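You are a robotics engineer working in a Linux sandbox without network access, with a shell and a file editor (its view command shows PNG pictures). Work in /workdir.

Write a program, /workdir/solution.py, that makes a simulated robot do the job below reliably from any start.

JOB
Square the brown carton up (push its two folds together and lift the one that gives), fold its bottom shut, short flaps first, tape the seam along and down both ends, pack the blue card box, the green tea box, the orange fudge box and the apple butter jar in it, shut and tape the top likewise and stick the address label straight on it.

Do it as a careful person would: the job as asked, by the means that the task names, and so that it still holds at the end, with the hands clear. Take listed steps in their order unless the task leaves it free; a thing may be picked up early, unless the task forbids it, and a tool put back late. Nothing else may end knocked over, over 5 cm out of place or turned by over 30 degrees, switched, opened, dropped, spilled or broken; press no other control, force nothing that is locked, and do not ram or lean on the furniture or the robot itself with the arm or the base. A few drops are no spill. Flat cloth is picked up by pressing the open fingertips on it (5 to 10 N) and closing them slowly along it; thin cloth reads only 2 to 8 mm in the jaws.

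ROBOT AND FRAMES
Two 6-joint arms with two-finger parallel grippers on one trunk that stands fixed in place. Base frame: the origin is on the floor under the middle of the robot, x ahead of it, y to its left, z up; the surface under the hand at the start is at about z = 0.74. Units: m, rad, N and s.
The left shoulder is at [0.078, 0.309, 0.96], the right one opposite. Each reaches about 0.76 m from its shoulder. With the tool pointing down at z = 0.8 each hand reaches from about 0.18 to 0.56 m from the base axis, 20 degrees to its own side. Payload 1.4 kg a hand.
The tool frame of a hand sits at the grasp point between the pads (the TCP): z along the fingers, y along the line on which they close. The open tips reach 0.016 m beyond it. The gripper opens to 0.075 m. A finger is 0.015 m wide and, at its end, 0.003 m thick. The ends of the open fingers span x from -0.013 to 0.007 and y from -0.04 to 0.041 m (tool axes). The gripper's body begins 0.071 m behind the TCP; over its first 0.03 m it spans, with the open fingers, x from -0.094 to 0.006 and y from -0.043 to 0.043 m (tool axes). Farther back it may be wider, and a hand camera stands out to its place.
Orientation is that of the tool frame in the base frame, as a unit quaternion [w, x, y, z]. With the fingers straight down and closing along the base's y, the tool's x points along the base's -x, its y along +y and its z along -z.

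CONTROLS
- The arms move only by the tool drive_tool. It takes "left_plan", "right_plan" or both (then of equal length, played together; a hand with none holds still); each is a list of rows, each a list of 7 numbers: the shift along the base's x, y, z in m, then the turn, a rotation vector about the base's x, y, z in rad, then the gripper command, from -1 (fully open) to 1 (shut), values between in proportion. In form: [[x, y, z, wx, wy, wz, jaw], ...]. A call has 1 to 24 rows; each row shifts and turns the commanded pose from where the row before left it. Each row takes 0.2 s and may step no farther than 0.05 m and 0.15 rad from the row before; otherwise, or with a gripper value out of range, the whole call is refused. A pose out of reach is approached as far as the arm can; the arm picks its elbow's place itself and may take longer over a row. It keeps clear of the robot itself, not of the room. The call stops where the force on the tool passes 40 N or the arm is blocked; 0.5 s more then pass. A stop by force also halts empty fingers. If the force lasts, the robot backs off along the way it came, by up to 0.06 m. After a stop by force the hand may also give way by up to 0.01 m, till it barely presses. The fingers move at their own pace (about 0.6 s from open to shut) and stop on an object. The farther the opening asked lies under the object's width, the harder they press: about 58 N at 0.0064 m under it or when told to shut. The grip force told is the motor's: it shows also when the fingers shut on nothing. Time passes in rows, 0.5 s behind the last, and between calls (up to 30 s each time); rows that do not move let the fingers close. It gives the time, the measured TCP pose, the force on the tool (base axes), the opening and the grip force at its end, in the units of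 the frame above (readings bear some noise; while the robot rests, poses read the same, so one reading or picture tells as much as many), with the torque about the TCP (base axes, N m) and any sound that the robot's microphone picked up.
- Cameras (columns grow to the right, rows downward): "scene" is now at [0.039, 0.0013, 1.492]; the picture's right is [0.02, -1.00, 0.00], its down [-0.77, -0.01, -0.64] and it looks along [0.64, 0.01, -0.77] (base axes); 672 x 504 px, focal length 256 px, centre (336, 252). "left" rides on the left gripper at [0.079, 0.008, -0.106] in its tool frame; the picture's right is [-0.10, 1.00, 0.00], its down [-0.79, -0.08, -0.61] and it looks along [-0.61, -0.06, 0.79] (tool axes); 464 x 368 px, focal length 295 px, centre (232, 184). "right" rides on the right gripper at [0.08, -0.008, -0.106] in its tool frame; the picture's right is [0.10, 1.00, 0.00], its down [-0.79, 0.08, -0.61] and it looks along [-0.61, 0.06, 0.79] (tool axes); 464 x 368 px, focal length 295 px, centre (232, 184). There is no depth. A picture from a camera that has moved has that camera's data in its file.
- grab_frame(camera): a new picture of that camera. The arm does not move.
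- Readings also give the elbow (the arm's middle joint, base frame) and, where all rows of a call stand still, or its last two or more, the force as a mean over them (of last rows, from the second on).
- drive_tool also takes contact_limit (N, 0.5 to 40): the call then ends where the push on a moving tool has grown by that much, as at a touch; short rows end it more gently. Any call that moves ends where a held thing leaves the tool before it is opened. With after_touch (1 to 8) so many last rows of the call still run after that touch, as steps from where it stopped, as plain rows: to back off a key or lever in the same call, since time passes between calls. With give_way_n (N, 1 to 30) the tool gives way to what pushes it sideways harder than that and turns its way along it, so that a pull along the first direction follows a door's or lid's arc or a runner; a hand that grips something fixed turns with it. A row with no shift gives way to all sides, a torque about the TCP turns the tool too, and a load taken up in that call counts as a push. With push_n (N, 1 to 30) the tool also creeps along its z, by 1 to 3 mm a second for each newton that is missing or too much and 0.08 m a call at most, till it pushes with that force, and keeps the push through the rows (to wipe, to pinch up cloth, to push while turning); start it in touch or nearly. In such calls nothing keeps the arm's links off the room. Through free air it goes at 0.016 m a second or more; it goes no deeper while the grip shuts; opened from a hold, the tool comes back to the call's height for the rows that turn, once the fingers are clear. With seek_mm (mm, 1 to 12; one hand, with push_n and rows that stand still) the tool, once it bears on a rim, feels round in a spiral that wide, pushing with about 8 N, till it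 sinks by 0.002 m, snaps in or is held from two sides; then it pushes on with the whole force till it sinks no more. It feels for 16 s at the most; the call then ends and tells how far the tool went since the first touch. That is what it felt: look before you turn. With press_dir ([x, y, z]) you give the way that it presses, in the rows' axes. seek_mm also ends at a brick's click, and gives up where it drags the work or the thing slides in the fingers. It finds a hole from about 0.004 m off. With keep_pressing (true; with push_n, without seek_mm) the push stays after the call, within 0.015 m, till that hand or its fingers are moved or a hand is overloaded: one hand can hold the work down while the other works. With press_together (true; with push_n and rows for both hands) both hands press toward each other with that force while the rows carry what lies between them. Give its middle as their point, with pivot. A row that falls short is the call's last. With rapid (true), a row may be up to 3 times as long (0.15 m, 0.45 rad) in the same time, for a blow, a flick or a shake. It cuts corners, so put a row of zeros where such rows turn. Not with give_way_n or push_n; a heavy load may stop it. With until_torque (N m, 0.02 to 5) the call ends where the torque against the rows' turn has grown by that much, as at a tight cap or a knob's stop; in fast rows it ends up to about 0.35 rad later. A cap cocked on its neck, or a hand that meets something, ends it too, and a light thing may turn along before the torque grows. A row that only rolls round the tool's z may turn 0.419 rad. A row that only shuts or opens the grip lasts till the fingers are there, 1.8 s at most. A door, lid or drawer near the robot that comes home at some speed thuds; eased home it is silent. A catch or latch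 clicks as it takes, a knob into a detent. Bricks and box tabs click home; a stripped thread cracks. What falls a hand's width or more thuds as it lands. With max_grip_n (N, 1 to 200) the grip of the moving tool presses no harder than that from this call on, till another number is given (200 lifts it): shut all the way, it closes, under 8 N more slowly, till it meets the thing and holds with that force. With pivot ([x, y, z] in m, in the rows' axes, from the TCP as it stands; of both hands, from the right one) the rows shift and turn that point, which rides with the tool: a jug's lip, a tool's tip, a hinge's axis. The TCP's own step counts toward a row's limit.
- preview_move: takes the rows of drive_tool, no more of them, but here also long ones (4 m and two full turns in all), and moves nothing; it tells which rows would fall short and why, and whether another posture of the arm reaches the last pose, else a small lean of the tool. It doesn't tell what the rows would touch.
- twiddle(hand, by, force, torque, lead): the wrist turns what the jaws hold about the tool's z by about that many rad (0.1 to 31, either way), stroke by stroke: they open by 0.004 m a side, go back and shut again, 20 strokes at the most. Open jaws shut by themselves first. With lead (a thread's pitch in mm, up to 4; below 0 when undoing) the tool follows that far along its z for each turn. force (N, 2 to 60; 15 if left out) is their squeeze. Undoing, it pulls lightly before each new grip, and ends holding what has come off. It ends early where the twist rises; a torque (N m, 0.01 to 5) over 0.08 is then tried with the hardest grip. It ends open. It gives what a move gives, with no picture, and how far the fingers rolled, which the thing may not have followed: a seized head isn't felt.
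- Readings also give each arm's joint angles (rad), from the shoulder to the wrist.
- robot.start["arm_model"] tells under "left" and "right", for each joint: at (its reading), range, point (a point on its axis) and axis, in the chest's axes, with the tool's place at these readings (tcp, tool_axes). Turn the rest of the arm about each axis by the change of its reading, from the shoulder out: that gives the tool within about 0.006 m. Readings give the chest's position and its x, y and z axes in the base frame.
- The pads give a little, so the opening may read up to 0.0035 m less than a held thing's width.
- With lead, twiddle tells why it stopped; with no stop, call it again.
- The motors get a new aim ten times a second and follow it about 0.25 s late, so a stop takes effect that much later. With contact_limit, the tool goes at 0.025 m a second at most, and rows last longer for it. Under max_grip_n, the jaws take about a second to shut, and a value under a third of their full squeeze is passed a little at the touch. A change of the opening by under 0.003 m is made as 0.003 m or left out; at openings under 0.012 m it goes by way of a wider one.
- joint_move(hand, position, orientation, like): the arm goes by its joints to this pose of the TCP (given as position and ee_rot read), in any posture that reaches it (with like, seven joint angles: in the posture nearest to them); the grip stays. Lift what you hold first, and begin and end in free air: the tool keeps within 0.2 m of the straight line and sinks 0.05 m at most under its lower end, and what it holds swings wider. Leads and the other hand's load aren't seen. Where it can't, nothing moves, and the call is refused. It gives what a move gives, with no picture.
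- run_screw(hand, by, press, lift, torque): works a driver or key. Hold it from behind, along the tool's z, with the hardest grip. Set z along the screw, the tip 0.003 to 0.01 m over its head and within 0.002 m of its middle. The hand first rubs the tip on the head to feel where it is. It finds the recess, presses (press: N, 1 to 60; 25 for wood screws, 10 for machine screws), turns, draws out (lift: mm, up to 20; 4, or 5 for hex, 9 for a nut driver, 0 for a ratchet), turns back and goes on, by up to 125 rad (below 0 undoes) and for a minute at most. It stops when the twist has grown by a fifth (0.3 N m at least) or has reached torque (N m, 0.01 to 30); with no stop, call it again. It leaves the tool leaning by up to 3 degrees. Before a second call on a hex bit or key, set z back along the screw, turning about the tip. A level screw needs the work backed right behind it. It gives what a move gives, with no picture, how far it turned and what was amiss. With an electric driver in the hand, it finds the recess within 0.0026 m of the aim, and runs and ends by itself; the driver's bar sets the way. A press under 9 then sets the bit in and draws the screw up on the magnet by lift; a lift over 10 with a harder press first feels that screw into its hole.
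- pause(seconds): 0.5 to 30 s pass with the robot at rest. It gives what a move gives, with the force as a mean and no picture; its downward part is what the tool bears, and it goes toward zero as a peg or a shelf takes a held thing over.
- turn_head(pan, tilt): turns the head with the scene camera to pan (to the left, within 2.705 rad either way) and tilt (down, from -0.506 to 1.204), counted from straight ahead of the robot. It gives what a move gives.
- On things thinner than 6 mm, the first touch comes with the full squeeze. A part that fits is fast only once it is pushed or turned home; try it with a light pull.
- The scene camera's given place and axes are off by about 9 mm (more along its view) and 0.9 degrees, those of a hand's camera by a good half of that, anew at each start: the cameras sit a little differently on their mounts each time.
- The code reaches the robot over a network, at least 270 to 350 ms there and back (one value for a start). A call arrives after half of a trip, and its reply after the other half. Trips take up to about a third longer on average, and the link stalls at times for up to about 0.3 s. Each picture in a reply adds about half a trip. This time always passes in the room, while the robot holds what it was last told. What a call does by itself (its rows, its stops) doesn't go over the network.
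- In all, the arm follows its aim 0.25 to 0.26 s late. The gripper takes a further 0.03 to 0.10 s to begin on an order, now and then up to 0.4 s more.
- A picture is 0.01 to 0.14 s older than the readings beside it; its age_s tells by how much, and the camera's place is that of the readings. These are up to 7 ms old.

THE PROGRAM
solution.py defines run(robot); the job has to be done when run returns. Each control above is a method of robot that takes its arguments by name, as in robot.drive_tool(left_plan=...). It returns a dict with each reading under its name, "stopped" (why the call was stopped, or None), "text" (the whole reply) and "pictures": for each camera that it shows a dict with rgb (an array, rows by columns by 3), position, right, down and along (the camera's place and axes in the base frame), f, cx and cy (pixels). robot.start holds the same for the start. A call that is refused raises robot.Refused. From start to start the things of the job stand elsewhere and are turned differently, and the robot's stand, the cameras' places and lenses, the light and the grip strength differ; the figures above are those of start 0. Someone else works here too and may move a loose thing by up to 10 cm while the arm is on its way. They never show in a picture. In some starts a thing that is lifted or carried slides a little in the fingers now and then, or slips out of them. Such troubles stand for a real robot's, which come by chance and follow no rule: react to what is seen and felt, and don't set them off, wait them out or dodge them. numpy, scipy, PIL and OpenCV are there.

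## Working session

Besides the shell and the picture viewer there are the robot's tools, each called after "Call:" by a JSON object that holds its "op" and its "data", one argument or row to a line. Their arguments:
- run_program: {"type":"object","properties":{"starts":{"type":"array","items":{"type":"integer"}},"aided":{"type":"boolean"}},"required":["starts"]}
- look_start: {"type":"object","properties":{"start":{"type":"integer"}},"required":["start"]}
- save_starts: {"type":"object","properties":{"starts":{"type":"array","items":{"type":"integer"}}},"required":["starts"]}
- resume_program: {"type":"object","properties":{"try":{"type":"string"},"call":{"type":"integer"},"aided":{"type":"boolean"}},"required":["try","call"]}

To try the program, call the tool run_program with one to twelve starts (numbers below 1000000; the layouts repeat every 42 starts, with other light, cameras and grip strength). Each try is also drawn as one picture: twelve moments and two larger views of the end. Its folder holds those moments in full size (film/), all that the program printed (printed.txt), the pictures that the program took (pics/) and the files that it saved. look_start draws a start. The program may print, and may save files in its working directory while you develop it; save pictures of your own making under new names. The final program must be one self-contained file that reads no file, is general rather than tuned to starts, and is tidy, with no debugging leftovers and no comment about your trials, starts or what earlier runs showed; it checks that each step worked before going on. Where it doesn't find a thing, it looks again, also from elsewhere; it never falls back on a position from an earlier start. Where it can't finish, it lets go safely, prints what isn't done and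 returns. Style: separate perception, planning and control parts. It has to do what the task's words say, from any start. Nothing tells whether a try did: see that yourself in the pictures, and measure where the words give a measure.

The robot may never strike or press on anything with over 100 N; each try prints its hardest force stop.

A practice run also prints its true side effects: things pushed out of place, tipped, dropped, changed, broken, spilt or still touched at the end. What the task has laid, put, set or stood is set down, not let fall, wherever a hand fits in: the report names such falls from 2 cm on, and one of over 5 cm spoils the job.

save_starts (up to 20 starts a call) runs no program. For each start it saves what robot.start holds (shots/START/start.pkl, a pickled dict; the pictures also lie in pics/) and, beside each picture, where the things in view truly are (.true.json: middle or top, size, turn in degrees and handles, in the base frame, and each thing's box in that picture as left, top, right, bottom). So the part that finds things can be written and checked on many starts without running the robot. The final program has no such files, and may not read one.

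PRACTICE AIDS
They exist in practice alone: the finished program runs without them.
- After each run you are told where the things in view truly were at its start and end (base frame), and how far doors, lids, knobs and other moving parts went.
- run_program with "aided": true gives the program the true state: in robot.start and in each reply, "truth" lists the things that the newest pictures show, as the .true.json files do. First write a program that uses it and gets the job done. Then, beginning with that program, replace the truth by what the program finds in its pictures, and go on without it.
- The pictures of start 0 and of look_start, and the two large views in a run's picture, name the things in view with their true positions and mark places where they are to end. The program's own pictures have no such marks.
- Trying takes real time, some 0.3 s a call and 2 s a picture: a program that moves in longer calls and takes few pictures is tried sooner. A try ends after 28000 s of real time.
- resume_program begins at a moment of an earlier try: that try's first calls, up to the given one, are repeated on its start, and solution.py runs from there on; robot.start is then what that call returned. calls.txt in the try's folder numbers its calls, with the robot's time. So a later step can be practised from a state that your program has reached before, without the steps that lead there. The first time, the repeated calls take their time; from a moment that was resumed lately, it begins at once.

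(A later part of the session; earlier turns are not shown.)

```bash
cd /workdir; python build.py e_job.py ORACLE=False TRIES=4 >/dev/null; cat > t_press.py <<'EOF'
from t_places import *
import os
E=eval(os.environ.get('E','[0]*6')); C=Calibration(); u=np.r_[np.radians(E)/C.ZEROS,0,0,0]
for a in ARMS: a.errors=C.errors(a,np.r_[[0]*6,u,u])
S=scene(0); R=S.room(S.carton,S.gun,*S.goods.values())
_choose=core.choose; got={}
def ch(costs,*ph):
    if ph[0][1].arm is LEFT: got['room']=ph[0][0]; raise Setback('x')
    got['gun']=_choose(costs,*ph); return got['gun']
core.choose=ch
for x,y,yaw in eval(sys.argv[1]):
    c=Carton(x,y,yaw,standing=True,shear=90,tail_shut=len(sys.argv)>2)
    try: plan_taping(c,GUN_GRASP,R)
    except Setback: pass
    room=got['room']
    V_=choices((15,30,45,60,75,90),(30,45,60,70),range(0,360,30),(.08,.05,.02,-.01),(.06,.07)); toward,tilt,roll,yy,xx=V_
    press=Path(LEFT,vectors(xx,yy,V(.035,.008,.002)),Rz(toward)@tilted(-tilt,0,roll),0,downward([0,0,20])).within(c.rim)
    m=press.aims()[1].min(-1); ok=np.flatnonzero(m>.02)
    cl=room.clearance(LEFT,press[ok].joints()[0],0,None,press[ok].aims()[0]).min(-1)
    cl0=replace(room,balls=[]).clearance(LEFT,press[ok].joints()[0],0,None,press[ok].aims()[0]).min(-1)
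    print(x,y,yaw,len(ok),'gun cost %.1f'%got['gun'].cost)
    for i in np.argsort(-cl)[:5]: print('   ',V_[:,ok[i],0],'m %.2f cl %.0f (without the other arm %.0f)'%(m[ok[i]],cl[i]*1000,cl0[i]*1000))
    for yv in (.08,.05,.02,-.01):
        k=np.isclose(yy[ok,0],yv)
        if k.any(): i=np.flatnonzero(k)[cl[k].argmax()]; print('  y',yv,V_[:,ok[i],0],'%.0f'%(cl[i]*1000),end='')
    print()
EOF
export OMP_NUM_THREADS=1; E='[0,0,0,-6,2,4]' timeout 500 python t_press.py '[(.45,-.13,36),(.45,-.13,28),(.42,-.09,32),(.45,-.1,44)]'
```

```text
0.45 -0.13 36 724 gun cost 0.0
    [ 60.   70.  330.    0.1   0.1] m 0.17 cl 16 (without the other arm 25)
    [ 45.   70.  180.    0.1   0.1] m 0.32 cl 12 (without the other arm 37)
    [ 45.   70.  150.    0.1   0.1] m 0.32 cl 12 (without the other arm 35)
    [ 60.   70.  240.    0.1   0.1] m 0.48 cl 11 (without the other arm 35)
    [ 60.   70.  210.    0.1   0.1] m 0.50 cl 10 (without the other arm 37)
  y 0.08 [ 60.   70.  330.    0.1   0.1] 16  y 0.05 [ 60.   60.  330.    0.1   0.1] 6  y 0.02 [ 45.   70.  120.    0.    0.1] -13  y -0.01 [ 75.   70.  270.   -0.    0.1] -23
0.45 -0.13 28 551 gun cost 0.0
    [ 60.   70.  300.    0.1   0.1] m 0.35 cl -11 (without the other arm 29)
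    [ 60.   70.  330.    0.1   0.1] m 0.35 cl -13 (without the other arm 25)
    [ 60.   70.  270.    0.1   0.1] m 0.36 cl -13 (without the other arm 33)
    [ 60.   60.  300.    0.1   0.1] m 0.38 cl -15 (without the other arm 31)
    [ 60.   60.  330.    0.1   0.1] m 0.51 cl -16 (without the other arm 26)
  y 0.08 [ 60.   70.  300.    0.1   0.1] -11  y 0.05 [ 60.   70.  330.    0.1   0.1] -23  y 0.02 [ 60.   70.  300.    0.    0.1] -36  y -0.01 [ 60.   70.  330.   -0.    0.1] -42
0.42 -0.09 32 842 gun cost 0.1
    [ 60.   60.  330.    0.1   0.1] m 0.52 cl -7 (without the other arm 20)
    [60.  60.   0.   0.1  0.1] m 0.02 cl -7 (without the other arm 24)
    [ 60.   70.  240.    0.1   0.1] m 0.38 cl -8 (without the other arm 35)
    [ 60.   60.  330.    0.1   0.1] m 0.51 cl -9 (without the other arm 26)
    [ 60.   70.  210.    0.1   0.1] m 0.39 cl -10 (without the other arm 37)
  y 0.08 [ 60.   60.  330.    0.1   0.1] -7  y 0.05 [ 60.   70.  210.    0.1   0.1] -22  y 0.02 [ 75.   70.  270.    0.    0.1] -32  y -0.01 [ 75.   70.  240.   -0.    0.1] -40
0.45 -0.1 44 959 gun cost 0.0
    [30.  70.   0.   0.   0.1] m 0.02 cl 20 (without the other arm 31)
    [30.  70.   0.   0.1  0.1] m 0.22 cl 19 (without the other arm 31)
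    [ 30.   70.  330.    0.1   0.1] m 0.13 cl 19 (without the other arm 39)
    [ 30.   60.  330.    0.1   0.1] m 0.11 cl 19 (without the other arm 39)
    [30.  70.   0.   0.1  0.1] m 0.23 cl 19 (without the other arm 32)
  y 0.08 [ 30.   70.  330.    0.1   0.1] 19  y 0.05 [30.  70.   0.   0.1  0.1] 19  y 0.02 [30.  70.   0.   0.   0.1] 20  y -0.01 [ 75.   70.  210.   -0.    0.1] -7
```

```bash
cd /workdir; cat > /tmp/e1.py <<'EOF'
from ed import *
sub('60',"toward, tilt, roll, y = choices((45, 30, 60, 75), (45, 60), range(0, 360, 45), (0.05, 0.02))","toward, tilt, roll, y = choices((45, 30, 60), (45, 58, 70), range(0, 360, 30), (0.05, 0.075))")
sub('60',"choose(10 * (0.05 - y) + (tilt - 45) / 50,","choose(20 * (y - 0.05) + ((tilt - 45) / 20) ** 2,")
EOF
PYTHONPATH=/workdir python /tmp/e1.py && python build.py e_job.py ORACLE=False TRIES=4; export OMP_NUM_THREADS=1; (E='[0,0,0,-6,2,4]' timeout 500 python t_map2.py bottom 36 40 44 48 > /tmp/a0 & E='[0,0,0,2,-2,-3]' timeout 500 python t_map2.py bottom 36 40 44 48 > /tmp/a12; wait); paste /tmp/a0 /tmp/a12 | cut -c1-160
```

```text
yaw 36.0     -5     -7     -9    -11    -13    -15    -17    -19    -21	yaw 36.0     -5     -7     -9    -11    -13    -15    -17    -19    -21
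   0.390 ....G. ...... ...... ...... ...... ...... ...... ...... .....T	   0.390 ....G. ....G. ...... ....G. ...... ...L.. ...L.. ...l.. ..nl.T
   0.405 ....G. ....G. ...... ...... ...... ...... ...... .....T .....T	   0.405 ...... ...... ...... ...... ...... ...... ...L.. ...L.T ...l.T
   0.420 ....G. ....G. ...... ...... ...... ...... .....T .....T .....T	   0.420 ....G. ...... ...... ...... ...... ...... ...... .....T .....T
   0.435 ....G. ....G. ....G. ...... ...... ...... .....T .....T .....T	   0.435 ....G. ....G. ...... ...... ...... ...... .....T .....T .....T
   0.450 ....G. ....G. ....G. ...... ...... ...... .....T .....T .....T	   0.450 ....G. ....G. ...... ...... ...... ...... .....T .....T .....T
   0.465 s...G. s...G. s...G. s..... s..... s..... s....T s....T s....T	   0.465 ....G. ....G. ...... ...... ...... ...... .....T .....T .....T
   0.480 s...G. s...G. s...G. s...G. s..... s..... s....T s....T sh.L.T	   0.480 s...G. ....G. ....G. ...... ...... ...... .....T .....T .....T
   0.495 s...G. s...G. s...G. s...G. s..... s....T s....T sh...T sh.L.T	   0.495 s...G. s...G. s...G. s..... s..... s..... s....T s....T s....T
yaw 40.0     -5     -7     -9    -11    -13    -15    -17    -19    -21	yaw 40.0     -5     -7     -9    -11    -13    -15    -17    -19    -21
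   0.390 ...... ...... ...... ...... ...... ...... ...... ...L.t ..nL.t	   0.390 ....G. ....G. ....G. ....G. ...... ...L.. ...l.. ..nl.. ..nl.T
   0.405 ...... ...... ...... ...... ...... ...... .....T ...L.t ...L.t	   0.405 ...... ...... ...... ...... ...... ...... ...L.. ...l.T ..nl.T
   0.420 ...... ...... ...... ...... ...... ...... .....T ...L.T ...L.t	   0.420 ...... ...... ...... ...... ...... ...... .....T .....T ..nL.T
   0.435 ....G. ...... ...... ...... ...... .....T .....T ...L.T .h.L.t	   0.435 ...... ...... ...... ...... ...... ...... .....T .....T ...L.T
   0.450 s...G. s..... s..... ...... ...... s....T s....T s..L.t sh.L.t	   0.450 ...... ...... ...... ...... ...... ...... .....T .....T ...L.T
   0.465 s...G. s..... s..... s..... s..... s....T s....T sh.L.t sh.L.t	   0.465 ...... ...... ...... ...... ...... ...... .....T .....T ...L.T
   0.480 s...G. s...G. s..... s..... s..... sh...T sh...T sh.L.t sh.L.t	   0.480 s...G. s..... s..... ...... ...... ...... .....T .....T .....T
   0.495 s...G. s...G. s..... s..... sh.... sh...T sh...T sh.L.t sh.L.t	   0.495 s...G. s..... s..... s..... s..... s....T s....T s....T sh...T
yaw 44.0     -5     -7     -9    -11    -13    -15    -17    -19    -21	yaw 44.0     -5     -7     -9    -11    -13    -15    -17    -19    -21
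   0.390 ...... ...... ...... ...... ...... ...... ...L.t ..nL.t .hnl.t	   0.390 ....G. ....G. ....G. ....G. ...... ...L.. ..nl.. ..nl.T ..nl.t
   0.405 ...... ...... ...... ...... ...... ...... ...L.t ...L.t .hnl.t	   0.405 ...... ...... ...... ...... ...... ...... .....T ..nl.T ..nl.t
   0.420 ...... ...... ...... ...... ...... ...... ...L.t .h.L.t .h.L.t	   0.420 ...... ...... ...... ...... ...... ...... .....T ..nL.T ..nL.t
   0.435 s..... s..... ...... ...... ...... .....T sh.L.t sh.L.t sh.L.t	   0.435 ...... ...... ...... ...... ...... .....T .....T ...L.T ..nL.t
   0.450 s..... s..... s..... s..... s..... s....T sh.L.t sh.L.t sh.L.t	   0.450 ...... ...... ...... ...... ...... .....T .....T ...L.t ...L.t
   0.465 s..... s..... s..... s..... sh.... sh.L.T sh.L.t sh.L.t sh.L.t	   0.465 s..... s..... ...... ...... ...... .....T .....T ...L.t .h.L.t
   0.480 s..... s..... s..... sh.... sh.... sh.L.t sh.L.t sh.L.t sh.L.t	   0.480 s..... s..... s..... s..... s..... s....T s....T sh.L.t sh.L.t
   0.495 sh.... sh.... sh.... sh.... sh.... sh.L.t sh.L.t sh.L.t sh.L.t	   0.495 s..... s..... s..... s..... s..... s....T sh...T sh.L.t sh.L.t
yaw 48.0     -5     -7     -9    -11    -13    -15    -17    -19    -21	yaw 48.0     -5     -7     -9    -11    -13    -15    -17    -19    -21
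   0.390 ...... ...... ...... ...... ...... ...L.t ..nL.t .hnl.t .hnl.t	   0.390 ....G. ....G. ....G. ....G. ....G. ..nl.. ..nl.. ..nl.t ..nl.t
   0.405 ...... ...... ...... ...... ...L.. ...L.t .h.L.t .hnl.t .hnl.t	   0.405 ....G. ...... ...... ...... ...... ...... ..nL.t ..nL.t ..nl.t
   0.420 s..... ...... ...... ...... ...L.. .h.L.t .h.L.t sh.l.t sh.l.t	   0.420 ...... ...... ...... ...... ...... .....T ..nL.t ..nL.t .hnl.t
   0.435 s..... s..... s..... s..... sh.L.. sh.L.t sh.L.t sh.l.t sh.l.t	   0.435 ...... ...... ...... ...... ...... .....T ...L.t ..nL.t .hnl.t
   0.450 s..... s..... s..... sh.... sh.L.t sh.L.t sh.L.t sh.l.t sh.l.t	   0.450 s..... ...... ...... ...... ...... .....T ...L.t .h.L.t .h.L.t
   0.465 s..... sh.... sh.... sh.... sh.L.t sh.L.t sh.L.t sh.l.t sh.l.t	   0.465 s..... s..... s..... s..... s..... s....T sh.L.t sh.L.t sh.L.t
   0.480 sh.... sh.... sh.... sh.... sh.L.t sh.L.t sh.L.t sh.l.t sh.l.t	   0.480 s..... s..... s..... s..... s..... sh...T sh.L.t sh.L.t sh.L.t
   0.495 sh.... sh.... sh.... sh...t sh.L.t sh.L.t sh.L.t sh.lgt sh.lgt	   0.495 s..... s..... s..... s..... sh.... sh...t sh.L.t sh.L.t sh.L.t
```

```bash
cd /workdir; cat > /tmp/e1.py <<'EOF'
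from ed import *
sub('60',"lean, along = choices((15, 5, 25), (0, -0.02, 0.02))","lean, along = choices((15, 5, 25, 35), (0, -0.02, 0.02, -0.035))")
sub('60',"return (choose(((lean - 15) / 20) ** 2,\n                   (room.touching(*carton.boxes()), phase(carton.rim","return (choose(((lean - 15) / 20) ** 2 + (along / 0.05) ** 2,\n                   (room.touching(*carton.boxes()), phase(carton.rim")
sub('60',"def plan_drag(flat, target, room, arms=ARMS):\n    \"\"\"Slide the flat carton under a fingertip of each hand or, less exactly, under both of one hand.\"\"\"","def plan_drag(flat, target, room):\n    \"\"\"Slide the flat carton under a fingertip of each hand or, less exactly, under both of the right one.\"\"\"")
between('60',"    both = len(arms) - 1\n","NUDGE = ",'''
    def dragging(arms):
        both = len(arms) - 1
        lean, over, roll, x, inward = choices((0, 15, 28), (0, 20 * both), V(-45, 0, 45) * both, (-0.07, -0.01, 0.05),
                                              (-0.02, 0.04))
        plan = Plan(moved=[points])
        for arm in arms:
            path = Path(arm, vectors(x, (0.15 * both - inward) * arm.side - 0.08, heights), tilted(lean, -arm.side * over, roll),
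                        0 if both else OPEN, downward((7 if both else 13) * pressing)).within(frames)
            plan += choose((lean / 25) ** 2 + (over / 25) ** 2 + (roll / 100) ** 2 + 3 * abs(x) + 5 * abs(inward),
                           (room.beside(*plan), path))
        return plan
    return cheapest([(0, ARMS), (4, [RIGHT])], dragging, 1)[1]


''')
sub('80',"plan = cheapest(enumerate((ARMS, [RIGHT])), lambda arms: plan_drag(flat, target, self.room(flat), arms), 1)[1]","plan = plan_drag(flat, target, self.room(flat))")
sub('65',"work = Carton(0.43, -0.13, 30, standing=True, shear=90)","work = Carton(0.43, -0.12, 38, standing=True, shear=90)")
sub('65',"around(work, xs, ys, (28, 32, 36), (0.08, 0.08, 20))","around(work, xs, ys, (34, 38, 42), (0.05, 0.05, 10))")
sub('65',"around(replace(work, yaw=38, tail_shut=True), xs, ys, (34, 38, 42), (0.08, 0.08, 10))","around(replace(work, x=0.45, tail_shut=True), xs, ys, (34, 38, 42), (0.06, 0.06, 10))")
EOF
PYTHONPATH=/workdir python /tmp/e1.py && python build.py e_job.py ORACLE=False TRIES=4; export OMP_NUM_THREADS=1; (E='[0,0,0,-5,2,3]' timeout 570 python t_places.py 0 12 24 25 26 27 28 29 > /tmp/a0 & E='[0,0,0,-5,2,3]' timeout 570 python t_places.py 18 30 31 32 33 34 35 > /tmp/a12; wait); cat /tmp/a0 /tmp/a12 | cut -c1-260
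```

```text
 0  L746,215 c3 49 -22  -7 | 45  -9  42 | 48 -13  10 | 47 -11  38 stay g2 63 -61  20 clear bL pack  !! {"the place is too near the table's edge": 395, 'there is no place for the blue card box': 371, 'the right hand has no reach for the move': 2, 'the right han
12  L669,234 c3 43 -17   0 | 40 -13  34 | 47 -13  10 | 47 -13  34      g2 60 -63  20 clear gLaLbR pack bGOA 15s
24  L656,208 c6 42 -17   0 | 40 -13  34 | 47 -13  10 | 47 -13  34 stay g2 58 -61  20 clear aL pack bGOA 16s
25 P L631,196 c2 46 -17   0 | 40 -13  34 | 47 -13  10 | 47 -11  38      g1 58 -56  30 clear  pack bGOA 15s
26  L789,183 c2 49 -19   5 | 45 -11  38 | 48 -13  10 | 47 -15  34      g2 60 -63  20 clear gLaL pack BGOA 21s
27 P L622,207 c4 44 -17   0 | 40 -13  34 | 47 -13  10 | 45 -11  38      g1 55 -58  20 clear oL pack BGOa 15s
28  L671,207 c3 46 -15   5 | 40 -13  34 | 47 -13  10 | 47 -11  38      g1 60 -51  30 clear aL pack bGOA 15s
29 P L608,211 c4 44 -15  -5 | 40 -13  34 | 47 -13  10 | 45 -13  34      g1 53 -51  40 clear aL pack bGOA 16s
18  L755,215 c2 49 -19   5 | 45 -13  34 | 47 -13   0 | 47 -15  34      g2 60 -63  20 clear oLgLbLaR pack (o)BGOA 30s
30  L644,219 c2 46 -17   0 | 40 -13  34 | 47 -13  10 | 47 -11  38      !! {'there is no place for the tape gun': 558, 'the right hand has no room for the move': 198, 'the right hand has no reach for the move': 251, "the place is too near the table's edge": 242
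31 P L601,217 c3 43 -17   0 | 40 -13  34 | 47 -13  10 | 45 -11  38      g1 55 -58  20 clear  pack bGOA 16s
32  L733,194 c2 46 -17   0 | 40 -13  34 | 47 -13  10 | 47 -13  34      g2 63 -53  30 clear aRbL pack BGOA 16s
33  L642,230 c2 46 -17   0 | 40 -13  34 | 47 -13  10 | 47 -11  38      g1 58 -61  20 clear aLoL pack bGOA 14s
34  L695,188 c5 46 -17   0 | 40 -13  34 | 47 -13  10 | 47 -11  38      g1 55 -61  20 clear aL pack bGOA 16s
35 P L640,201 c2 46 -17   0 | 40 -13  34 | 47 -13  10 | 47 -11  38      !! {'there is no place for the tape gun': 563, 'the right hand has no room for the move': 192, 'the right hand has no reach for the move': 219, "the place is too near the table's edge": 27
```

```bash
cd /workdir; cat > t_stage.py <<'EOF'
import t_places
from t_places import *
from t_places import _cheapest
import os,traceback
def cheapest(options,planner,compare=10):
    C=collections.defaultdict(list)
    def p(o):
        try: return planner(o)
        except Setback as e:
            tb=[fr for fr in traceback.extract_tb(e.__traceback__)]
            if hasattr(o,'x'): C[str(e)[:40]+' '+'/'.join('%s:%d'%(fr.name,fr.lineno) for fr in tb[2:-1] if fr.name not in('cheapest','p','<lambda>'))].append((o.x,o.y,o.yaw))
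            raise
    try: return _cheapest(options,p,compare)
    except Setback:
        if len(options)>2:
            print(planner.__name__)
            for k,v in C.items(): v=np.array(v); print(' ',len(v),k,*['%.2f..%.2f'%ab for ab in zip(v.min(0),v.max(0))])
        raise
core.cheapest=cheapest
src=open('t_places.py').read().split("if __name__=='__main__':")[1]
S=scene(int(sys.argv[1])); print('table',f(S.table),'leaflet',f(S.leaflet),'feeder',f(S.feeder),'carton',f(S.carton),'gun',f(S.gun),*[g.name[0]+' '+f(g) for g in S.goods.values()])
exec('if 1:'+src)
EOF
export OMP_NUM_THREADS=1; for n in 30 35 0; do E='[0,0,0,-5,2,3]' timeout 300 python t_stage.py $n > /tmp/a$n 2>&1 & done; wait; cat /tmp/a30 /tmp/a35 /tmp/a0 | cut -c1-250
```

```text
table 21 -17   1 leaflet 64 -17   1 feeder 54  19   0 carton 37  -7   0 gun 57 -50   0 b 26  13  38 g 28  24  -4 o 36  11 105 a 35  32 160
parking
  558 there is no place for the tape gun  0.40..0.68 -0.66..-0.41 0.00..70.00
  126 the right hand has no room for the move plan_gun_slide:1566 0.43..0.68 -0.71..-0.51 0.00..50.00
  322 the right hand has no reach for the move plan_gun_lift:1557 0.40..0.68 -0.71..-0.46 0.00..70.00
  242 the place is too near the table's edge  0.40..0.68 -0.71..-0.41 0.00..70.00
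  1 the right hand has no reach for the move plan_gun_slide:1566 0.40..0.40 -0.58..-0.58 50.00..50.00
parking
  558 there is no place for the tape gun  0.40..0.68 -0.66..-0.41 0.00..70.00
  198 the right hand has no room for the move plan_gun_slide:1566 0.43..0.68 -0.71..-0.51 0.00..50.00
  251 the right hand has no reach for the move plan_gun_slide:1566 0.40..0.68 -0.71..-0.46 10.00..70.00
  242 the place is too near the table's edge  0.40..0.68 -0.71..-0.41 0.00..70.00
30  L644,219 c2 46 -17   0 | 40 -13  34 | 47 -13  10 | 47 -11  38      !! the place is too near the table's edge ['plan_gun_parking', 'cheapest'] 29s
table 19 -17   3 leaflet 62 -17   1 feeder 54  19   0 carton 37  -7   0 gun 55 -50   0 b 27  15  66 g 24  27 -148 o 37  32 -33 a 44   8 -91
parking
  563 there is no place for the tape gun  0.40..0.68 -0.66..-0.41 0.00..70.00
  126 the right hand has no room for the move plan_gun_slide:1566 0.43..0.68 -0.71..-0.51 0.00..50.00
  284 the right hand has no reach for the move plan_gun_lift:1557 0.40..0.68 -0.71..-0.46 0.00..70.00
  275 the place is too near the table's edge  0.40..0.68 -0.71..-0.41 0.00..70.00
  1 the right hand has no reach for the move plan_gun_slide:1566 0.40..0.40 -0.58..-0.58 50.00..50.00
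parking
  563 there is no place for the tape gun  0.40..0.68 -0.66..-0.41 0.00..70.00
  192 the right hand has no room for the move plan_gun_slide:1566 0.43..0.68 -0.71..-0.51 0.00..50.00
  219 the right hand has no reach for the move plan_gun_slide:1566 0.40..0.68 -0.71..-0.46 20.00..70.00
  275 the place is too near the table's edge  0.40..0.68 -0.71..-0.41 0.00..70.00
35 P L640,201 c2 46 -17   0 | 40 -13  34 | 47 -13  10 | 47 -11  38      !! the place is too near the table's edge ['plan_gun_parking', 'cheapest'] 28s
table 31 -25  -0 leaflet 75 -29  -4 feeder 74   3  -8 carton 49 -22  -7 gun 67 -65   0 b 44  -0  36 g 46  16  30 o 56   6 -81 a 57  27 -55
passing
  395 the place is too near the table's edge  0.24..0.37 -0.04..0.18 -54.00..126.00
  371 there is no place for the blue card box  0.37..0.49 -0.04..0.18 -54.00..126.00
  2 the right hand has no reach for the move plan_packing:1674 0.37..0.37 0.06..0.08 66.00..96.00
  2 the right hand has no room for the move plan_packing:1674 0.37..0.37 0.06..0.06 6.00..96.00
passing
  395 the place is too near the table's edge  0.24..0.37 -0.04..0.18 -54.00..126.00
  371 there is no place for the blue card box  0.37..0.49 -0.04..0.18 -54.00..126.00
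  2 the right hand has no reach for the move plan_packing:1674 0.37..0.37 0.06..0.08 66.00..96.00
  2 the right hand has no room for the move plan_packing:1674 0.37..0.37 0.06..0.06 6.00..96.00
 0  L746,215 c3 49 -22  -7 | 45  -9  42 | 48 -13  10 | 47 -11  38 stay g2 63 -61  20 clear bL pack  !! there is no place for the blue card box ['plan_passing', 'cheapest'] 28s
```

```bash
cd /workdir; cat > t_gun.py <<'EOF'
from t_places import *
import os
E=eval(os.environ.get('E','[0]*6')); C=Calibration(); u=np.r_[np.radians(E)/C.ZEROS,0,0,0]
for a in ARMS: a.errors=C.errors(a,np.r_[[0]*6,u,u])
S=scene(30); c0=S.carton; S.carton=Carton(.455,-.17,0); gun=S.gun
def ch(costs,*phases):
    arm=phases[0][1].arm
    for room,path in phases:
        print('margin',path.aims()[1].min(-1).round(2))
        j=path.joints()[0]; cen,rad=arm.balls(j,path.gaps.max(),path.held)
        print(' leeway',(arm.leeway(j,path.gaps.max()).min(-1)*1000).round(), 'all',(room.clearance(arm,j,path.gaps.max()).min(-1)*1000).round())
        for i,b in enumerate(room.boxes+room.touched):
            d=(b.distance(cen)-rad); 
            if d.min()<.004: print('  box',i,len(room.boxes),(d.min((-1,-2))*1000).round(),d.min(-2).argmin(-1))
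    raise Setback('x')
core.choose=ch
try: plan_gun_slide(gun,Gun(.55,-.58,20),S.room(gun))
except Setback: pass
print([b.corners().mean(0).round(2) for b in S.room(gun).boxes])
EOF
E='[0,0,0,-5,2,3]' python t_gun.py; sed -n 1,268p src/30_things.py | grep -n "class Table" -A28; grep -n "class Scene" -A32 src/30_things.py; grep -n "class Gun" -A45 src/30_things.py
```

```text
margin [ 0.7  0.9  0.7 -0.5 -0.4 -0.4]
 leeway [ 73.  55.  42. 117.  95.  51.] all [-3. -2. -1. -3. -2. -1.]
  box 8 19 [-2. -2. -0. -2. -2. -0.] [0 0 0 1 1 1]
  box 9 19 [-3. -2. -1. -3. -2. -1.] [0 0 0 1 1 1]
margin [ 0.7  0.8  0.7 -0.5 -0.4 -0.4]
 leeway [ 73.  55.  42. 112.  96.  52.] all [18. 18. 18. 18. 18. 18.]
margin [0.4 0.6 0.6 0.3 0.3 0.4]
 leeway [114. 119. 121. 117. 115. 110.] all [65. 68. 53. 55. 47. 33.]
[array([ 0.7, -0.2,  0.9]), array([0.5, 0.2, 0.8]), array([0.5, 0.2, 0.8]), array([ 0.5, -0.2,  0.7]), array([ 0.5, -0.4,  0.8]), array([ 0.5, -0.3,  0.8]), array([ 0.5, -0.1,  0.8]), array([ 0.4, -0.2,  0.7]), array([ 0.4, -0.4,  0.8]), array([ 0.4, -0.3,  0.8]), array([ 0.4, -0.1,  0.8]), array([ 0.6, -0.2,  0.7]), array([ 0.5, -0.4,  0.8]), array([ 0.6, -0.3,  0.8]), array([ 0.5, -0.1,  0.8]), array([0.3, 0.1, 0.8]), array([0.3, 0.2, 0.8]), array([0.4, 0.1, 0.8]), array([0.3, 0.3, 0.8])]
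46:class Table(Thing):
47-    """Its frame lies in the middle of the near edge."""
48-    DEPTH, WIDTH = 0.65, 1.2
49-
50-    def boxes(self):
51-        return [self.frame.box((0, -self.WIDTH / 2, -0.03), (self.DEPTH, self.WIDTH / 2, 0))]
52-
53-    def hulls(self):
54-        return [self.boxes()[0].corners()[1::2]]
55-
56-    def inset(self, points):
57-        """How far points lie within the edges."""
58-        x, y, _ = np.moveaxis(self.frame.local(points), -1, 0)
59-        return np.min([x, self.DEPTH - x, self.WIDTH / 2 - np.abs(y)], 0)
60-
61-
62-@dataclass(frozen=True)
63-class Leaflet(Thing):
64-    """A board that leans away from the robot; its frame lies on its foot."""
65-    WIDTH, HEIGHT, LEAN = 0.42, 0.297, 28
66-
67-    def boxes(self):
68-        return [self.frame.child(NIL, Ry(self.LEAN)).box((-0.004, -self.WIDTH / 2, 0),
69-                                                         (0.05, self.WIDTH / 2, self.HEIGHT))]
70-
71-    def hulls(self):
72-        return [self.frame.child(NIL, Ry(self.LEAN)).box((0, -self.WIDTH / 2, 0),
73-                                                         (0, self.WIDTH / 2, self.HEIGHT)).corners()]
74-
251:class Scene:
252-    """What is known to be where."""
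253-    table: Table
254-    leaflet: Leaflet
255-    brown_print: np.ndarray             # points of the leaflet that could be taken for the carton
256-    feeder: Feeder = None
257-    gun: Gun = None
258-    carton: Carton = None
259-    goods: dict = field(default_factory=dict)
260-
261-    def things(self, *without):
262-        things = [self.leaflet, self.feeder, self.gun, self.carton, *self.goods.values()]
263-        return [thing for thing in things if thing and not any(thing is out for out in without)]
264-
265-    def room(self, *without):
266-        return Room([box for thing in self.things(*without) for box in thing.boxes()], self.table.boxes())
267-
268-
140:class Gun(Thing):
141-    """The tape gun on its side; its frame lies under the roller, with x from handle to roller."""
142-    name = 'tape gun'
143-    ROLL = V(-0.117, 0.056, 0)
144-    HANDLE = 0.022                      # its width in the jaws
145-    MIDDLE = 0.029                      # height of the tape's and the handle's middle
146-    WEIGHT, CENTRE = 4.5, V(-0.155, 0.05, MIDDLE)
147-
148-    def recentred(self, yaw):
149-        """The gun as if it had turned from the given yaw about its middle, not about the roller."""
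150-        x, y, _ = (Rz(yaw) - Rz(self.yaw)) @ self.CENTRE
151-        return replace(self, x=self.x + x, y=self.y + y)
152-
153-    def handle(self):
154-        return self.frame.box((-0.294, 0.02, 0.013), (-0.175, 0.045, 0.045))
155-
156-    def boxes(self):
157-        return [self.handle(), self.frame.box((-0.12, -0.013, 0), (0.013, 0.035, 0.056)),
158-                *[self.frame.child(self.ROLL, Rz(yaw)).box((-0.056, -0.03, 0), (0.056, 0.03, 0.058))
159-                  for yaw in (0, 60, 120)]]
160-
161-    def hulls(self):
162-        """Only the red parts: handle and hub."""
163-        return [self.handle().corners(), self.frame.place(self.ROLL + disc(0.038, 0.056))]
164-
165-
166-@dataclass(frozen=True)
167-class HeldGun:
168-    """The gun in a hand, and how it has slid and tipped from the grasp that was meant."""
169-    hand: Frame
170-    meant: Frame
171-    slid: float = 0.0
172-    tipped: float = 0.0
173-
174-    @property
175-    def grasp(self):
176-        """The tool's frame in the gun's."""
177-        return Frame(self.meant.origin - V(self.slid, 0, 0), Ry(-self.tipped) @ self.meant.axes)
178-
179-    def hulls(self):
180-        """Handle, roll, plate, and the tape from the roll to the roller."""
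181-        roller, roll = disc(0.013, 0.005, 0.053), Gun.ROLL + disc(0.056, 0.005, 0.053)
182-        plate = np.vstack([disc(0.013, 0), Gun.ROLL + disc(0.03, 0)])
183-        parts = Gun(0, 0, 0).handle().corners() - TABLE_Z * UP, roll, plate, np.vstack([roller, roll[3::16]])
184-        return [self.hand.place(self.grasp.local(part)) for part in parts]
185-
```

```bash
cd /workdir; cat > t_pass.py <<'EOF'
from t_places import *
import os
E=eval(os.environ.get('E','[0]*6')); C=Calibration(); u=np.r_[np.radians(E)/C.ZEROS,0,0,0]
for a in ARMS: a.errors=C.errors(a,np.r_[[0]*6,u,u])
S=scene(0); R=S.room(S.carton,S.gun,*S.goods.values()); print([(g.name,g.size) for g in GOODS])
for c in [(.47,-.11,38),(.47,-.15,34)]:
    c=Carton(*c,standing=True,shear=90,tail_shut=True); ys=np.arange(.2,-.03,-.025); print(f(c),ys)
    for x in np.arange(.29,.47,.025):
        row=[]
        for y in ys:
            n=0; why=set()
            for yaw in range(0,180,30):
                g=replace(GOODS[0],x=x,y=y,yaw=yaw)
                if R.holding(*c.boxes()).space(g.points()).min()<.025: why.add('p'); continue
                try: plan_packing(g,c,R); n+=1
                except Setback as e: why.add('r' if 'reach' in str(e) else 'R')
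            row.append(str(n) if n else ''.join(sorted(why)))
        print('%.3f'%x,*[r.rjust(4) for r in row])
EOF
export OMP_NUM_THREADS=1; E='[0,0,0,-5,2,3]' python t_pass.py
```

```text
[('blue card box', (0.09, 0.058, 0.02)), ('green tea box', (0.1, 0.052, 0.038)), ('orange fudge box', (0.075, 0.048, 0.03)), ('apple butter jar', (0.048, 0.048, 0.048))]
47 -11  38 [ 0.2  0.2  0.2  0.1  0.1  0.1  0.1  0.   0.  -0. ]
0.290    r    2    2    3    6    6    6    6    3    1
0.315    r    r    1    2    3    6    6    3    1    p
0.340    r    r    r    2    2    4    4    1    p    p
0.365    r    r    r    1    2    1    2    p    p    p
0.390    r    r    r    r    1   Rr   pr    p    p    p
0.415    r    r    r    r    r   pr    p    p    p    p
0.440    r    r    r    r   pr    p    p    p    p    p
0.465    r    r    r    r   pr    p    p    p    p    p
47 -15  34 [ 0.2  0.2  0.2  0.1  0.1  0.1  0.1  0.   0.  -0. ]
0.290    r    2    2    3    6    6    6    6    6    4
0.315    r    r    1    2    3    6    6    6    4    2
0.340    r    r    r    2    2    4    6    6    2   Rp
0.365    r    r    r    1    2    2    6    4   Rp    p
0.390    r    r    r    r    1    2    1    1    p    p
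0.415    r    r    r    r    r    r    1   pr    p    p
0.440    r    r    r    r    r    r   pr    p    p    p
0.465    r    r    r    r    r    r   pr    p    p    p
```

```bash
cd /workdir; cat > /tmp/e1.py <<'EOF'
from ed import *
sub('65',"STAGE = np.array([(0.33, 0.06, TABLE_Z, 0.085)])        # where the left hand passes goods to the right\n","""

def stage(table):
    \"\"\"A ball (x, y, z, radius) round the place where the left hand passes goods to the right.\"\"\"
    return np.array([(max(0.33, table.x + 0.06), 0.075, TABLE_Z, 0.085)])
""")
sub('65',"        resting(scene.table, target.points(), 0.005)\n","        resting(scene.table, target.points(), 0)\n")
sub('65',"np.arange(0.24, 0.5, 0.025), np.arange(-0.04, 0.2, 0.025),","np.arange(0.24, 0.44, 0.018), np.arange(-0.02, 0.2, 0.02),")
sub('80',"self.clear(STAGE, good)","self.clear(stage(self.scene.table), good)")
sub('t_places.py',"STAGE","stage(S.table)",2)
sub('65',"def plan_gun_return(","""def plan_gun_clearing(scene, places):
    \"\"\"A place for the gun that leaves the carton room to open and, if it can be, needs no second move.\"\"\"
    if not in_the_way(scene.gun, places.opening):
        return scene.gun
    with suppress(Setback):
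        return plan_gun_parking(scene, places.needed, places.upturned)
    return plan_gun_parking(scene, places.opening)


def plan_gun_return(""")
between('80',"        places = self.places\n        self.clear(places.needed)","    def ready_gun",'''        self.clear(self.places.needed)
        self.look()
        scene.gun = self.eye.thing(scene.gun, self.eye.latest)
        try:
            target = plan_gun_clearing(scene, self.places)
        except Setback:                         # the carton may lie in the gun's way
            self.place_flat(scene.carton)
            target = plan_gun_clearing(scene, self.places)
        if target is not scene.gun:
            self.slide_gun(target)

''')
between('t_places.py',"        home=S.gun; c0=S.carton; S.carton=P.flat","        S.carton=P.upturned",'''        home=S.gun; c0=S.carton
        try: S.gun=plan_gun_clearing(S,P); out+=' g1' if S.gun is not home else ''
        except Setback: S.carton=P.flat; S.gun=plan_gun_clearing(S,P); out+=' cg1'
        if S.carton is c0 and P.flat is not c0: plan_drag(c0,P.flat,S.room(c0,*S.goods.values()))
        S.carton=P.flat; out+=' q%.0f'%plan_squaring(P.flat,S.room(P.flat,*S.goods.values())).cost
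''')
EOF
PYTHONPATH=/workdir python /tmp/e1.py && python build.py e_job.py ORACLE=False TRIES=4; export OMP_NUM_THREADS=1; (E='[0,0,0,-5,2,3]' timeout 570 python t_places.py 0 12 $(seq 24 29) 1 2 3 4 5 7 8 9 10 11 13 14 15 > /tmp/a0 & E='[0,0,0,-5,2,3]' timeout 570 python t_places.py 18 $(seq 30 41) 16 17 19 20 21 22 23 > /tmp/a12; wait); cat /tmp/a0 /tmp/a12 | cut -c1-200
```

```text
 0  L746,215 c3 49 -22  -7 | 45  -9  42 | 48 -13  10 | 47 -11  38 stay q4 g2 63 -61  20 clear bL pack BGOA 20s
12  L669,234 c3 43 -17   0 | 40 -13  34 | 47 -13  10 | 47 -13  34      q3 g2 60 -63  20 clear gLaLbR pack bGOA 16s
24  L656,208 c6 42 -17   0 | 40 -13  34 | 47 -13  10 | 47 -13  34 stay q6 g2 58 -61  20 clear aL pack bGOA 16s
25 P L631,196 c2 46 -17   0 | 40 -13  34 | 47 -13  10 | 47 -11  38      g1 q2 58 -56  30 clear  pack bGOA 15s
26  L789,183 c2 49 -19   5 | 45 -11  38 | 48 -13  10 | 47 -15  34      q2 g2 60 -63  20 clear gLaL pack BGOA 21s
27 P L622,207 c4 44 -17   0 | 40 -13  34 | 47 -13  10 | 45 -11  38      g1 q4 55 -58  20 clear oL pack B(o)(a)GOA 16s
28  L671,207 c3 46 -15   5 | 40 -13  34 | 47 -13  10 | 47 -11  38      g1 q3 60 -51  30 clear aL pack bGOA 15s
29 P L608,211 c4 44 -15  -5 | 40 -13  34 | 47 -13  10 | 45 -13  34      g1 q4 50 -53  40 clear aL pack bGOA 16s
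 1 P L640,204 c2 46 -17   0 | 40 -13  34 | 47 -13  10 | 47 -11  38      g1 q2 58 -58  20 clear aL pack bGOA 15s
 2  L638,263 c4 47 -14  -7 | 40 -13  34 | 47 -13  10 | 47 -11  38 stay g1 q4 58 -61  20 clear  pack BGOA 15s
 3  L680,197 c6 43 -17   0 | 40 -13  34 | 47 -13  10 | 47 -11  38      q6 g2 60 -61  20 clear gLbL pack BgOA 19s
 4  L685,227 c4 43 -15   5 | 40 -13  34 | 47 -13  10 | 47 -11  38      q5 g2 60 -58  20 clear aL pack bGOA 15s
 5  L764,178 c2 46 -17   0 | 42 -11  38 | 47 -13  10 | 47 -11  38      g1 q2 63 -53  30 clear  pack BGOA 16s
 7  L642,242 c2 46 -17   0 | 40 -13  34 | 47 -13  10 | 47 -11  38      g1 q2 58 -58  20 clear aL pack BGOA 15s
 8 P L640,229 c6 44 -17  -5 | 40 -13  34 | 47 -13  10 | 47 -11  38      q6 g2 58 -61  20 clear bLaLgL pack BGOA 17s
 9 P L640,210 c2 46 -17   0 | 40 -13  34 | 47 -13  10 | 47 -11  38      g1 q2 55 -61  20 clear aL pack BgOA 15s
10  L727,194 c7 47 -27   0 | 40 -13  34 | 47 -13  20 | 47 -13  34 stay q7 g2 55 -71  10 clear gLaLbR pack bGOA 19s
11 P L640,190 c2 46 -17   0 | 40 -13  34 | 47 -13  10 | 47 -11  38      g1 q2 55 -61  20 clear aL pack bGOA 14s
13  L635,270 c6 41 -29  -6 | 40 -13  34 | 47 -13  10 | 45 -11  38 stay q6 g2 55 -71  10 clear gLoLaRbL pack BGOA 20s
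14 P L640,234 c6 43 -19   0 | 40 -13  34 | 47 -13  20 | 47 -13  34      g1 q6 60 -61  20 clear  pack bGOA 21s
15  L730,191 c5 44 -17   0 | 40 -13  34 | 47 -13  10 | 47 -11  38      q5 g2 60 -61  20 clear bLaL pack bGOA 16s
18  L755,215 c2 49 -19   5 | 45 -13  34 | 47 -13   0 | 47 -15  34      q2 g2 60 -63  20 clear oLgLbLaR pack BGOA 30s
30  L644,219 c2 46 -17   0 | 40 -13  34 | 47 -13  10 | 47 -11  38      g1 q2 60 -53  30 clear oL pack BGOA 15s
31 P L601,217 c3 43 -17   0 | 40 -13  34 | 47 -13  10 | 45 -11  38      g1 q3 55 -56  30 clear  pack bGOA 16s
32  L733,194 c2 46 -17   0 | 40 -13  34 | 47 -13  10 | 47 -13  34      q2 g2 63 -53  30 clear aRbL pack BGOA 15s
33  L642,230 c2 46 -17   0 | 40 -13  34 | 47 -13  10 | 47 -11  38      g1 q2 58 -61  20 clear aLoL pack bGOA 15s
34  L695,188 c5 46 -17   0 | 40 -13  34 | 47 -13  10 | 47 -11  38      g1 q6 58 -56  30 clear aL pack bGOA 17s
35 P L640,201 c2 46 -17   0 | 40 -13  34 | 47 -13  10 | 47 -11  38      g1 q2 60 -53  30 clear aL pack BGOA 15s
36 P L588,208 c4 42 -15   0 | 40 -13  34 | 47 -13  10 | 44  -9  38      g1 q4 55 -53  40 clear aLbL pack BGOA 50s
37  L649,215 c2 46 -17   0 | 40 -13  34 | 47 -13  10 | 47 -11  38      q2 g2 58 -63  20 clear bRaL pack bGOa 14s
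38  L759,179 c2 46 -17   0 | 42 -11  38 | 47 -13  10 | 47 -13  34      g1 q2 60 -58  20 clear bL pack BGO !! {"the place is too near the table's edge": 55, 'the right hand has no reach for the move': 
39  L703,181 c3 47 -15  -5 | 40 -13  34 | 47 -13  10 | 47 -11  38      g1 q3 55 -56  20 clear aL pack BGOA 16s
40 P L640,232 c6 43 -19   0 | 40 -13  34 | 47 -15  20 | 45 -11  38      g1 q6 60 -61  20 clear aL pack bGOA 20s
41  L669,202 c6 44 -23  -5 | 40 -13  34 | 45 -15  20 | 47 -15  38      q6 g2 55 -71  10 clear gLoRbL pack bGOA 26s
16  L722,194 c3 46 -17   0 | 40 -13  34 | 47 -13  10 | 47 -13  34      g1 q3 60 -58  20 clear aL pack bGOA 15s
17 P L568,256 c7 40 -15  -5 | 40 -13  34 | 47 -11  10 | 44  -9  38      q7 g2 53 -66  10 clear  pack BGOA 41s
19  L677,191 c4 45 -17   3 | 40 -13  34 | 47 -13  10 | 47 -11  38 stay g1 q4 58 -61  20 clear aR pack (g)(a)BGOA 16s
20  L761,169 c2 46 -17   0 | 40 -13  34 | 47 -13  10 | 47 -11  38      g1 q2 60 -61  20 clear bLaR pack BGO !! {'the right hand has no room for the move': 30, "the place is too near the table's edge":
21 P L640,194 c2 46 -17   0 | 40 -13  34 | 47 -13  10 | 47 -11  38      g1 q3 48 -63  10 clear aLbL pack BGOa 18s
22 P L640,180 c2 46 -17   0 | 40 -13  34 | 47 -13  10 | 47 -11  38      g1 q2 60 -53  30 clear  pack BGOA 16s
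23  L677,190 c5 46 -19  -5 | 40 -13  34 | 48 -15  10 | 47 -13  34      q5 g2 53 -71  10 clear gLoLbL pack BgOA 18s
```

```bash
cd /workdir; export OMP_NUM_THREADS=1; for n in 38 20; do E='[0,0,0,-5,2,3]' timeout 300 python t_stage.py $n > /tmp/a$n 2>&1 & done; wait; cat /tmp/a38 /tmp/a20 | cut -c1-250
```

```text
table 29 -19   1 leaflet 76 -21  -1 feeder 67  12  24 carton 50 -15 -13 gun 65 -58   0 b 37   5 -157 g 47  18 -91 o 51   6  -4 a 66  -1 -146
passing
  55 the place is too near the table's edge  0.24..0.31 -0.02..0.18 -146.00..-146.00
  24 the right hand has no reach for the move by_either_hand:1211/plan_move:1639 0.33..0.42 -0.02..0.14 -146.00..-146.00
  33 the right hand has no reach for the move plan_packing:1674 0.33..0.44 0.06..0.18 -146.00..-146.00
  6 the right hand has no room for the move plan_packing:1674 0.37..0.42 0.00..0.06 -146.00..-146.00
  14 there is no place for the apple butter j  0.35..0.44 -0.02..0.04 -146.00..-146.00
passing
  55 the place is too near the table's edge  0.24..0.31 -0.02..0.18 -146.00..-146.00
  24 the right hand has no reach for the move by_either_hand:1211/plan_move:1639 0.33..0.42 -0.02..0.14 -146.00..-146.00
  33 the right hand has no reach for the move plan_packing:1674 0.33..0.44 0.06..0.18 -146.00..-146.00
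  6 the right hand has no room for the move plan_packing:1674 0.37..0.42 0.00..0.06 -146.00..-146.00
  14 there is no place for the apple butter j  0.35..0.44 -0.02..0.04 -146.00..-146.00
38  L759,179 c2 46 -17   0 | 42 -11  38 | 47 -13  10 | 47 -13  34      g1 q2 60 -58  20 clear bL pack BGO !! there is no place for the apple butter jar ['plan_passing', 'cheapest'] 16s
table 28 -20   0 leaflet 76 -19  -0 feeder 64  14  37 carton 46 -17 -17 gun 64 -60   0 b 46   4 180 g 34  18 -122 o 45  16 -75 a 64  -3 118
<lambda>
  304 there is no place for the apple butter j  0.33..0.67 -0.02..0.34 118.00..118.00
  56 the right hand has no reach for the move clearing:1849/by_either_hand:1211/plan_move:1639 0.33..0.67 -0.02..0.36 118.00..118.00
  192 the place is too near the table's edge clearing:1846 0.23..0.67 -0.02..0.44 118.00..118.00
passing
  25 the right hand has no room for the move by_either_hand:1211/plan_move:1639 0.31..0.38 0.00..0.14 118.00..118.00
  44 the place is too near the table's edge  0.24..0.29 -0.02..0.18 118.00..118.00
  5 the right hand has no room for the move plan_packing:1674 0.37..0.40 0.04..0.08 118.00..118.00
  34 the right hand has no reach for the move plan_packing:1674 0.31..0.44 0.08..0.18 118.00..118.00
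  24 there is no place for the apple butter j  0.31..0.44 -0.02..0.06 118.00..118.00
passing
  25 the right hand has no room for the move by_either_hand:1211/plan_move:1639 0.31..0.38 0.00..0.14 118.00..118.00
  44 the place is too near the table's edge  0.24..0.29 -0.02..0.18 118.00..118.00
  5 the right hand has no room for the move plan_packing:1674 0.37..0.40 0.04..0.08 118.00..118.00
  34 the right hand has no reach for the move plan_packing:1674 0.31..0.44 0.08..0.18 118.00..118.00
  24 there is no place for the apple butter j  0.31..0.44 -0.02..0.06 118.00..118.00
20  L761,169 c2 46 -17   0 | 40 -13  34 | 47 -13  10 | 47 -11  38      g1 q2 60 -61  20 clear bLaR pack BGO !! there is no place for the apple butter jar ['plan_passing', 'cheapest'] 18s
```

```bash
cd /workdir; sed -n 1,45p src/30_things.py; sed -n 76,139p src/30_things.py; sed -n 186,250p src/30_things.py
```

```text
# ======================================================================================
# Things
# ======================================================================================

def disc(radius, *heights):
    angles = np.arange(0, 360, 22.5)
    return np.vstack([vectors(radius * cosd(angles), radius * sind(angles), z) for z in heights])


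@dataclass(frozen=True)
class Thing:
    """Something that stands on the table: boxes give its bulk, hulls its outline in a picture."""
    x: float
    y: float
    yaw: float

    @property
    def frame(self):
        return Frame.level(self.x, self.y, self.yaw)

    def boxes(self):
        raise NotImplementedError

    def hulls(self):
        return [box.corners() for box in self.boxes()]

    def holes(self):
        return []

    def points(self, spacing=0.04):
        return np.vstack([box.points(spacing) for box in self.boxes()])

    def apart(self, other):
        return np.hypot(self.x - other.x, self.y - other.y)

    def is_near(self, other, distance, angle):
        return self.apart(other) < distance and abs(self.yaw - other.yaw) < angle

    def toward(self, other, shares):
        """Frames on the way to the place of another."""
        return Frame.level(self.x + (other.x - self.x) * shares, self.y + (other.y - self.y) * shares,
                           self.yaw + (other.yaw - self.yaw) * shares)


@dataclass(frozen=True)
LABEL = V(0.114, 0.076, 0)


@dataclass(frozen=True)
class Feeder(Thing):
    """The label lies on top and juts out toward the frame's -x."""
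    name = 'label feeder'
    HEIGHT, LABEL_AT = 0.075, -0.026

    def boxes(self):
        return [self.frame.box((-0.056, -0.057, 0), (0.056, 0.057, self.HEIGHT)), self.label()]

    def label(self):
        return Box(self.frame.at(self.LABEL_AT, 0, self.HEIGHT), self.frame.axes, LABEL / 2)

    def hulls(self):
        return [self.boxes()[0].corners()]

    def holes(self):
        return [self.label().corners()]


@dataclass(frozen=True)
class Label(Thing):
    """The label on the shut carton, with its long side along the frame's y."""

    def boxes(self):
        return [Box(self.frame.at(0, 0, Carton.WALL + Carton.CARD), self.frame.axes, LABEL[[1, 0, 2]] / 2)]


@dataclass(frozen=True)
class Good(Thing):
    name: str
    size: tuple
    tint: tuple                         # log of red over green and of green over blue
    tolerance: tuple                    # spread in hue and least share of the tint's strength
    round: bool = False
    z: float = TABLE_Z

    @property
    def frame(self):
        return Frame.level(self.x, self.y, self.yaw, self.z)

    def boxes(self):
        long, wide, high = self.size
        return [self.frame.box((-long / 2, -wide / 2, 0), (long / 2, wide / 2, high))]

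    def turns(self, step):
        """Angles by which it is worth turning."""
        return V(0) if self.round else np.arange(-90, 91, step)

    def hulls(self):
        """Of the jar, only the lid."""
        long, _, high = self.size
        return [self.frame.place(disc(long / 2, high - 0.011, high))] if self.round else super().hulls()


GOODS = [Good(0, 0, 0, 'blue card box', (0.09, 0.058, 0.02), (-0.33, -0.55), (0.5, 0.3)),
         Good(0, 0, 0, 'green tea box', (0.1, 0.052, 0.038), (-0.42, 0.46), (0.5, 0.22)),
         Good(0, 0, 0, 'orange fudge box', (0.075, 0.048, 0.03), (0.62, 0.8), (0.4, 0.5)),
         Good(0, 0, 0, 'apple butter jar', (0.048, 0.048, 0.048), (0.17, 0.63), (0.27, 0.4), round=True)]


@dataclass(frozen=True)
    def holes(self):
        return []


@dataclass(frozen=True)
class Carton(Thing):
    """The carton, lying on a long wall or standing on one end, with its frame on the table.

    The lead end faces the robot or is up. Flap angles count inward from straight on; those of the
    lead end are, as it stands, the near, right, far and left flap's.
    """
    standing: bool = False
    shear: float = 2.0                  # angle between the walls: 0 flat, 90 square
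    near: float = 0.0
    right: float = 0.0
    far: float = 0.0
    left: float = 0.0
    tail_shut: bool = False

    name = 'carton'
    LONG, WIDE, WALL, FLAP, CARD = 0.2234, 0.1634, 0.101, 0.08, 0.0035

    @property
    def rim(self):
        """Frame in the middle of the upper flaps' hinges, as the carton stands."""
        return self.frame.child(V(0, 0, self.WALL + (0.002 if self.tail_shut else self.FLAP + 0.001)))

    def panels(self):
        """The four corners of each wall, then of each lead flap, then of each open tail flap."""
        slant = self.WIDE * V(sind(self.shear), -cosd(self.shear), 0)
        first = V(0, self.LONG / 2, 0) - (slant / 2 if self.standing else 0)
        ring = first + np.array([NIL, V(0, -self.LONG, 0), V(0, -self.LONG, 0) + slant, slant])
        start, end = ring, np.roll(ring, -1, 0)
        inward = np.cross(UP, end - start) / length(end - start)[:, None]
        angles = V(self.near, self.right, self.far, self.left)[:, None]
        sunk = V(0, 0.004, 0, 0.004)[:, None] * UP
        reach = self.FLAP * (cosd(angles) * UP + sind(angles) * inward)

        def strip(low, high):
            return np.stack([start + low, end + low, end + high, start + high], 1)
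        quads = [strip(-self.WALL * UP, NIL), strip(-sunk, reach - sunk)]
        if not self.tail_shut:
            quads.append(strip(-self.WALL * UP, sunk - (self.WALL + self.FLAP) * UP))
        if self.standing:
            return self.rim.place(np.concatenate(quads))
        return self.frame.child(V(-self.WALL / 2, 0, self.CARD), Ry(-90)).place(np.concatenate(quads))

    def mouth(self):
        """The outer corners of the lead flaps."""
        return self.panels()[4:8, 2:].reshape(-1, 3)

    def hulls(self):
        panels = self.panels()
        return [*panels, panels[:4, 0] if self.tail_shut else panels[8:, 2]]

    def boxes(self):
        boxes = []
        for a, b, _, d in self.panels():
            u, v = (b - a) / length(b - a), (d - a) / length(d - a)
            boxes.append(Box((b + d) / 2, np.c_[u, v, np.cross(u, v)],
                             V(length(b - a), length(d - a), self.CARD) / 2))
        return boxes


@dataclass
```

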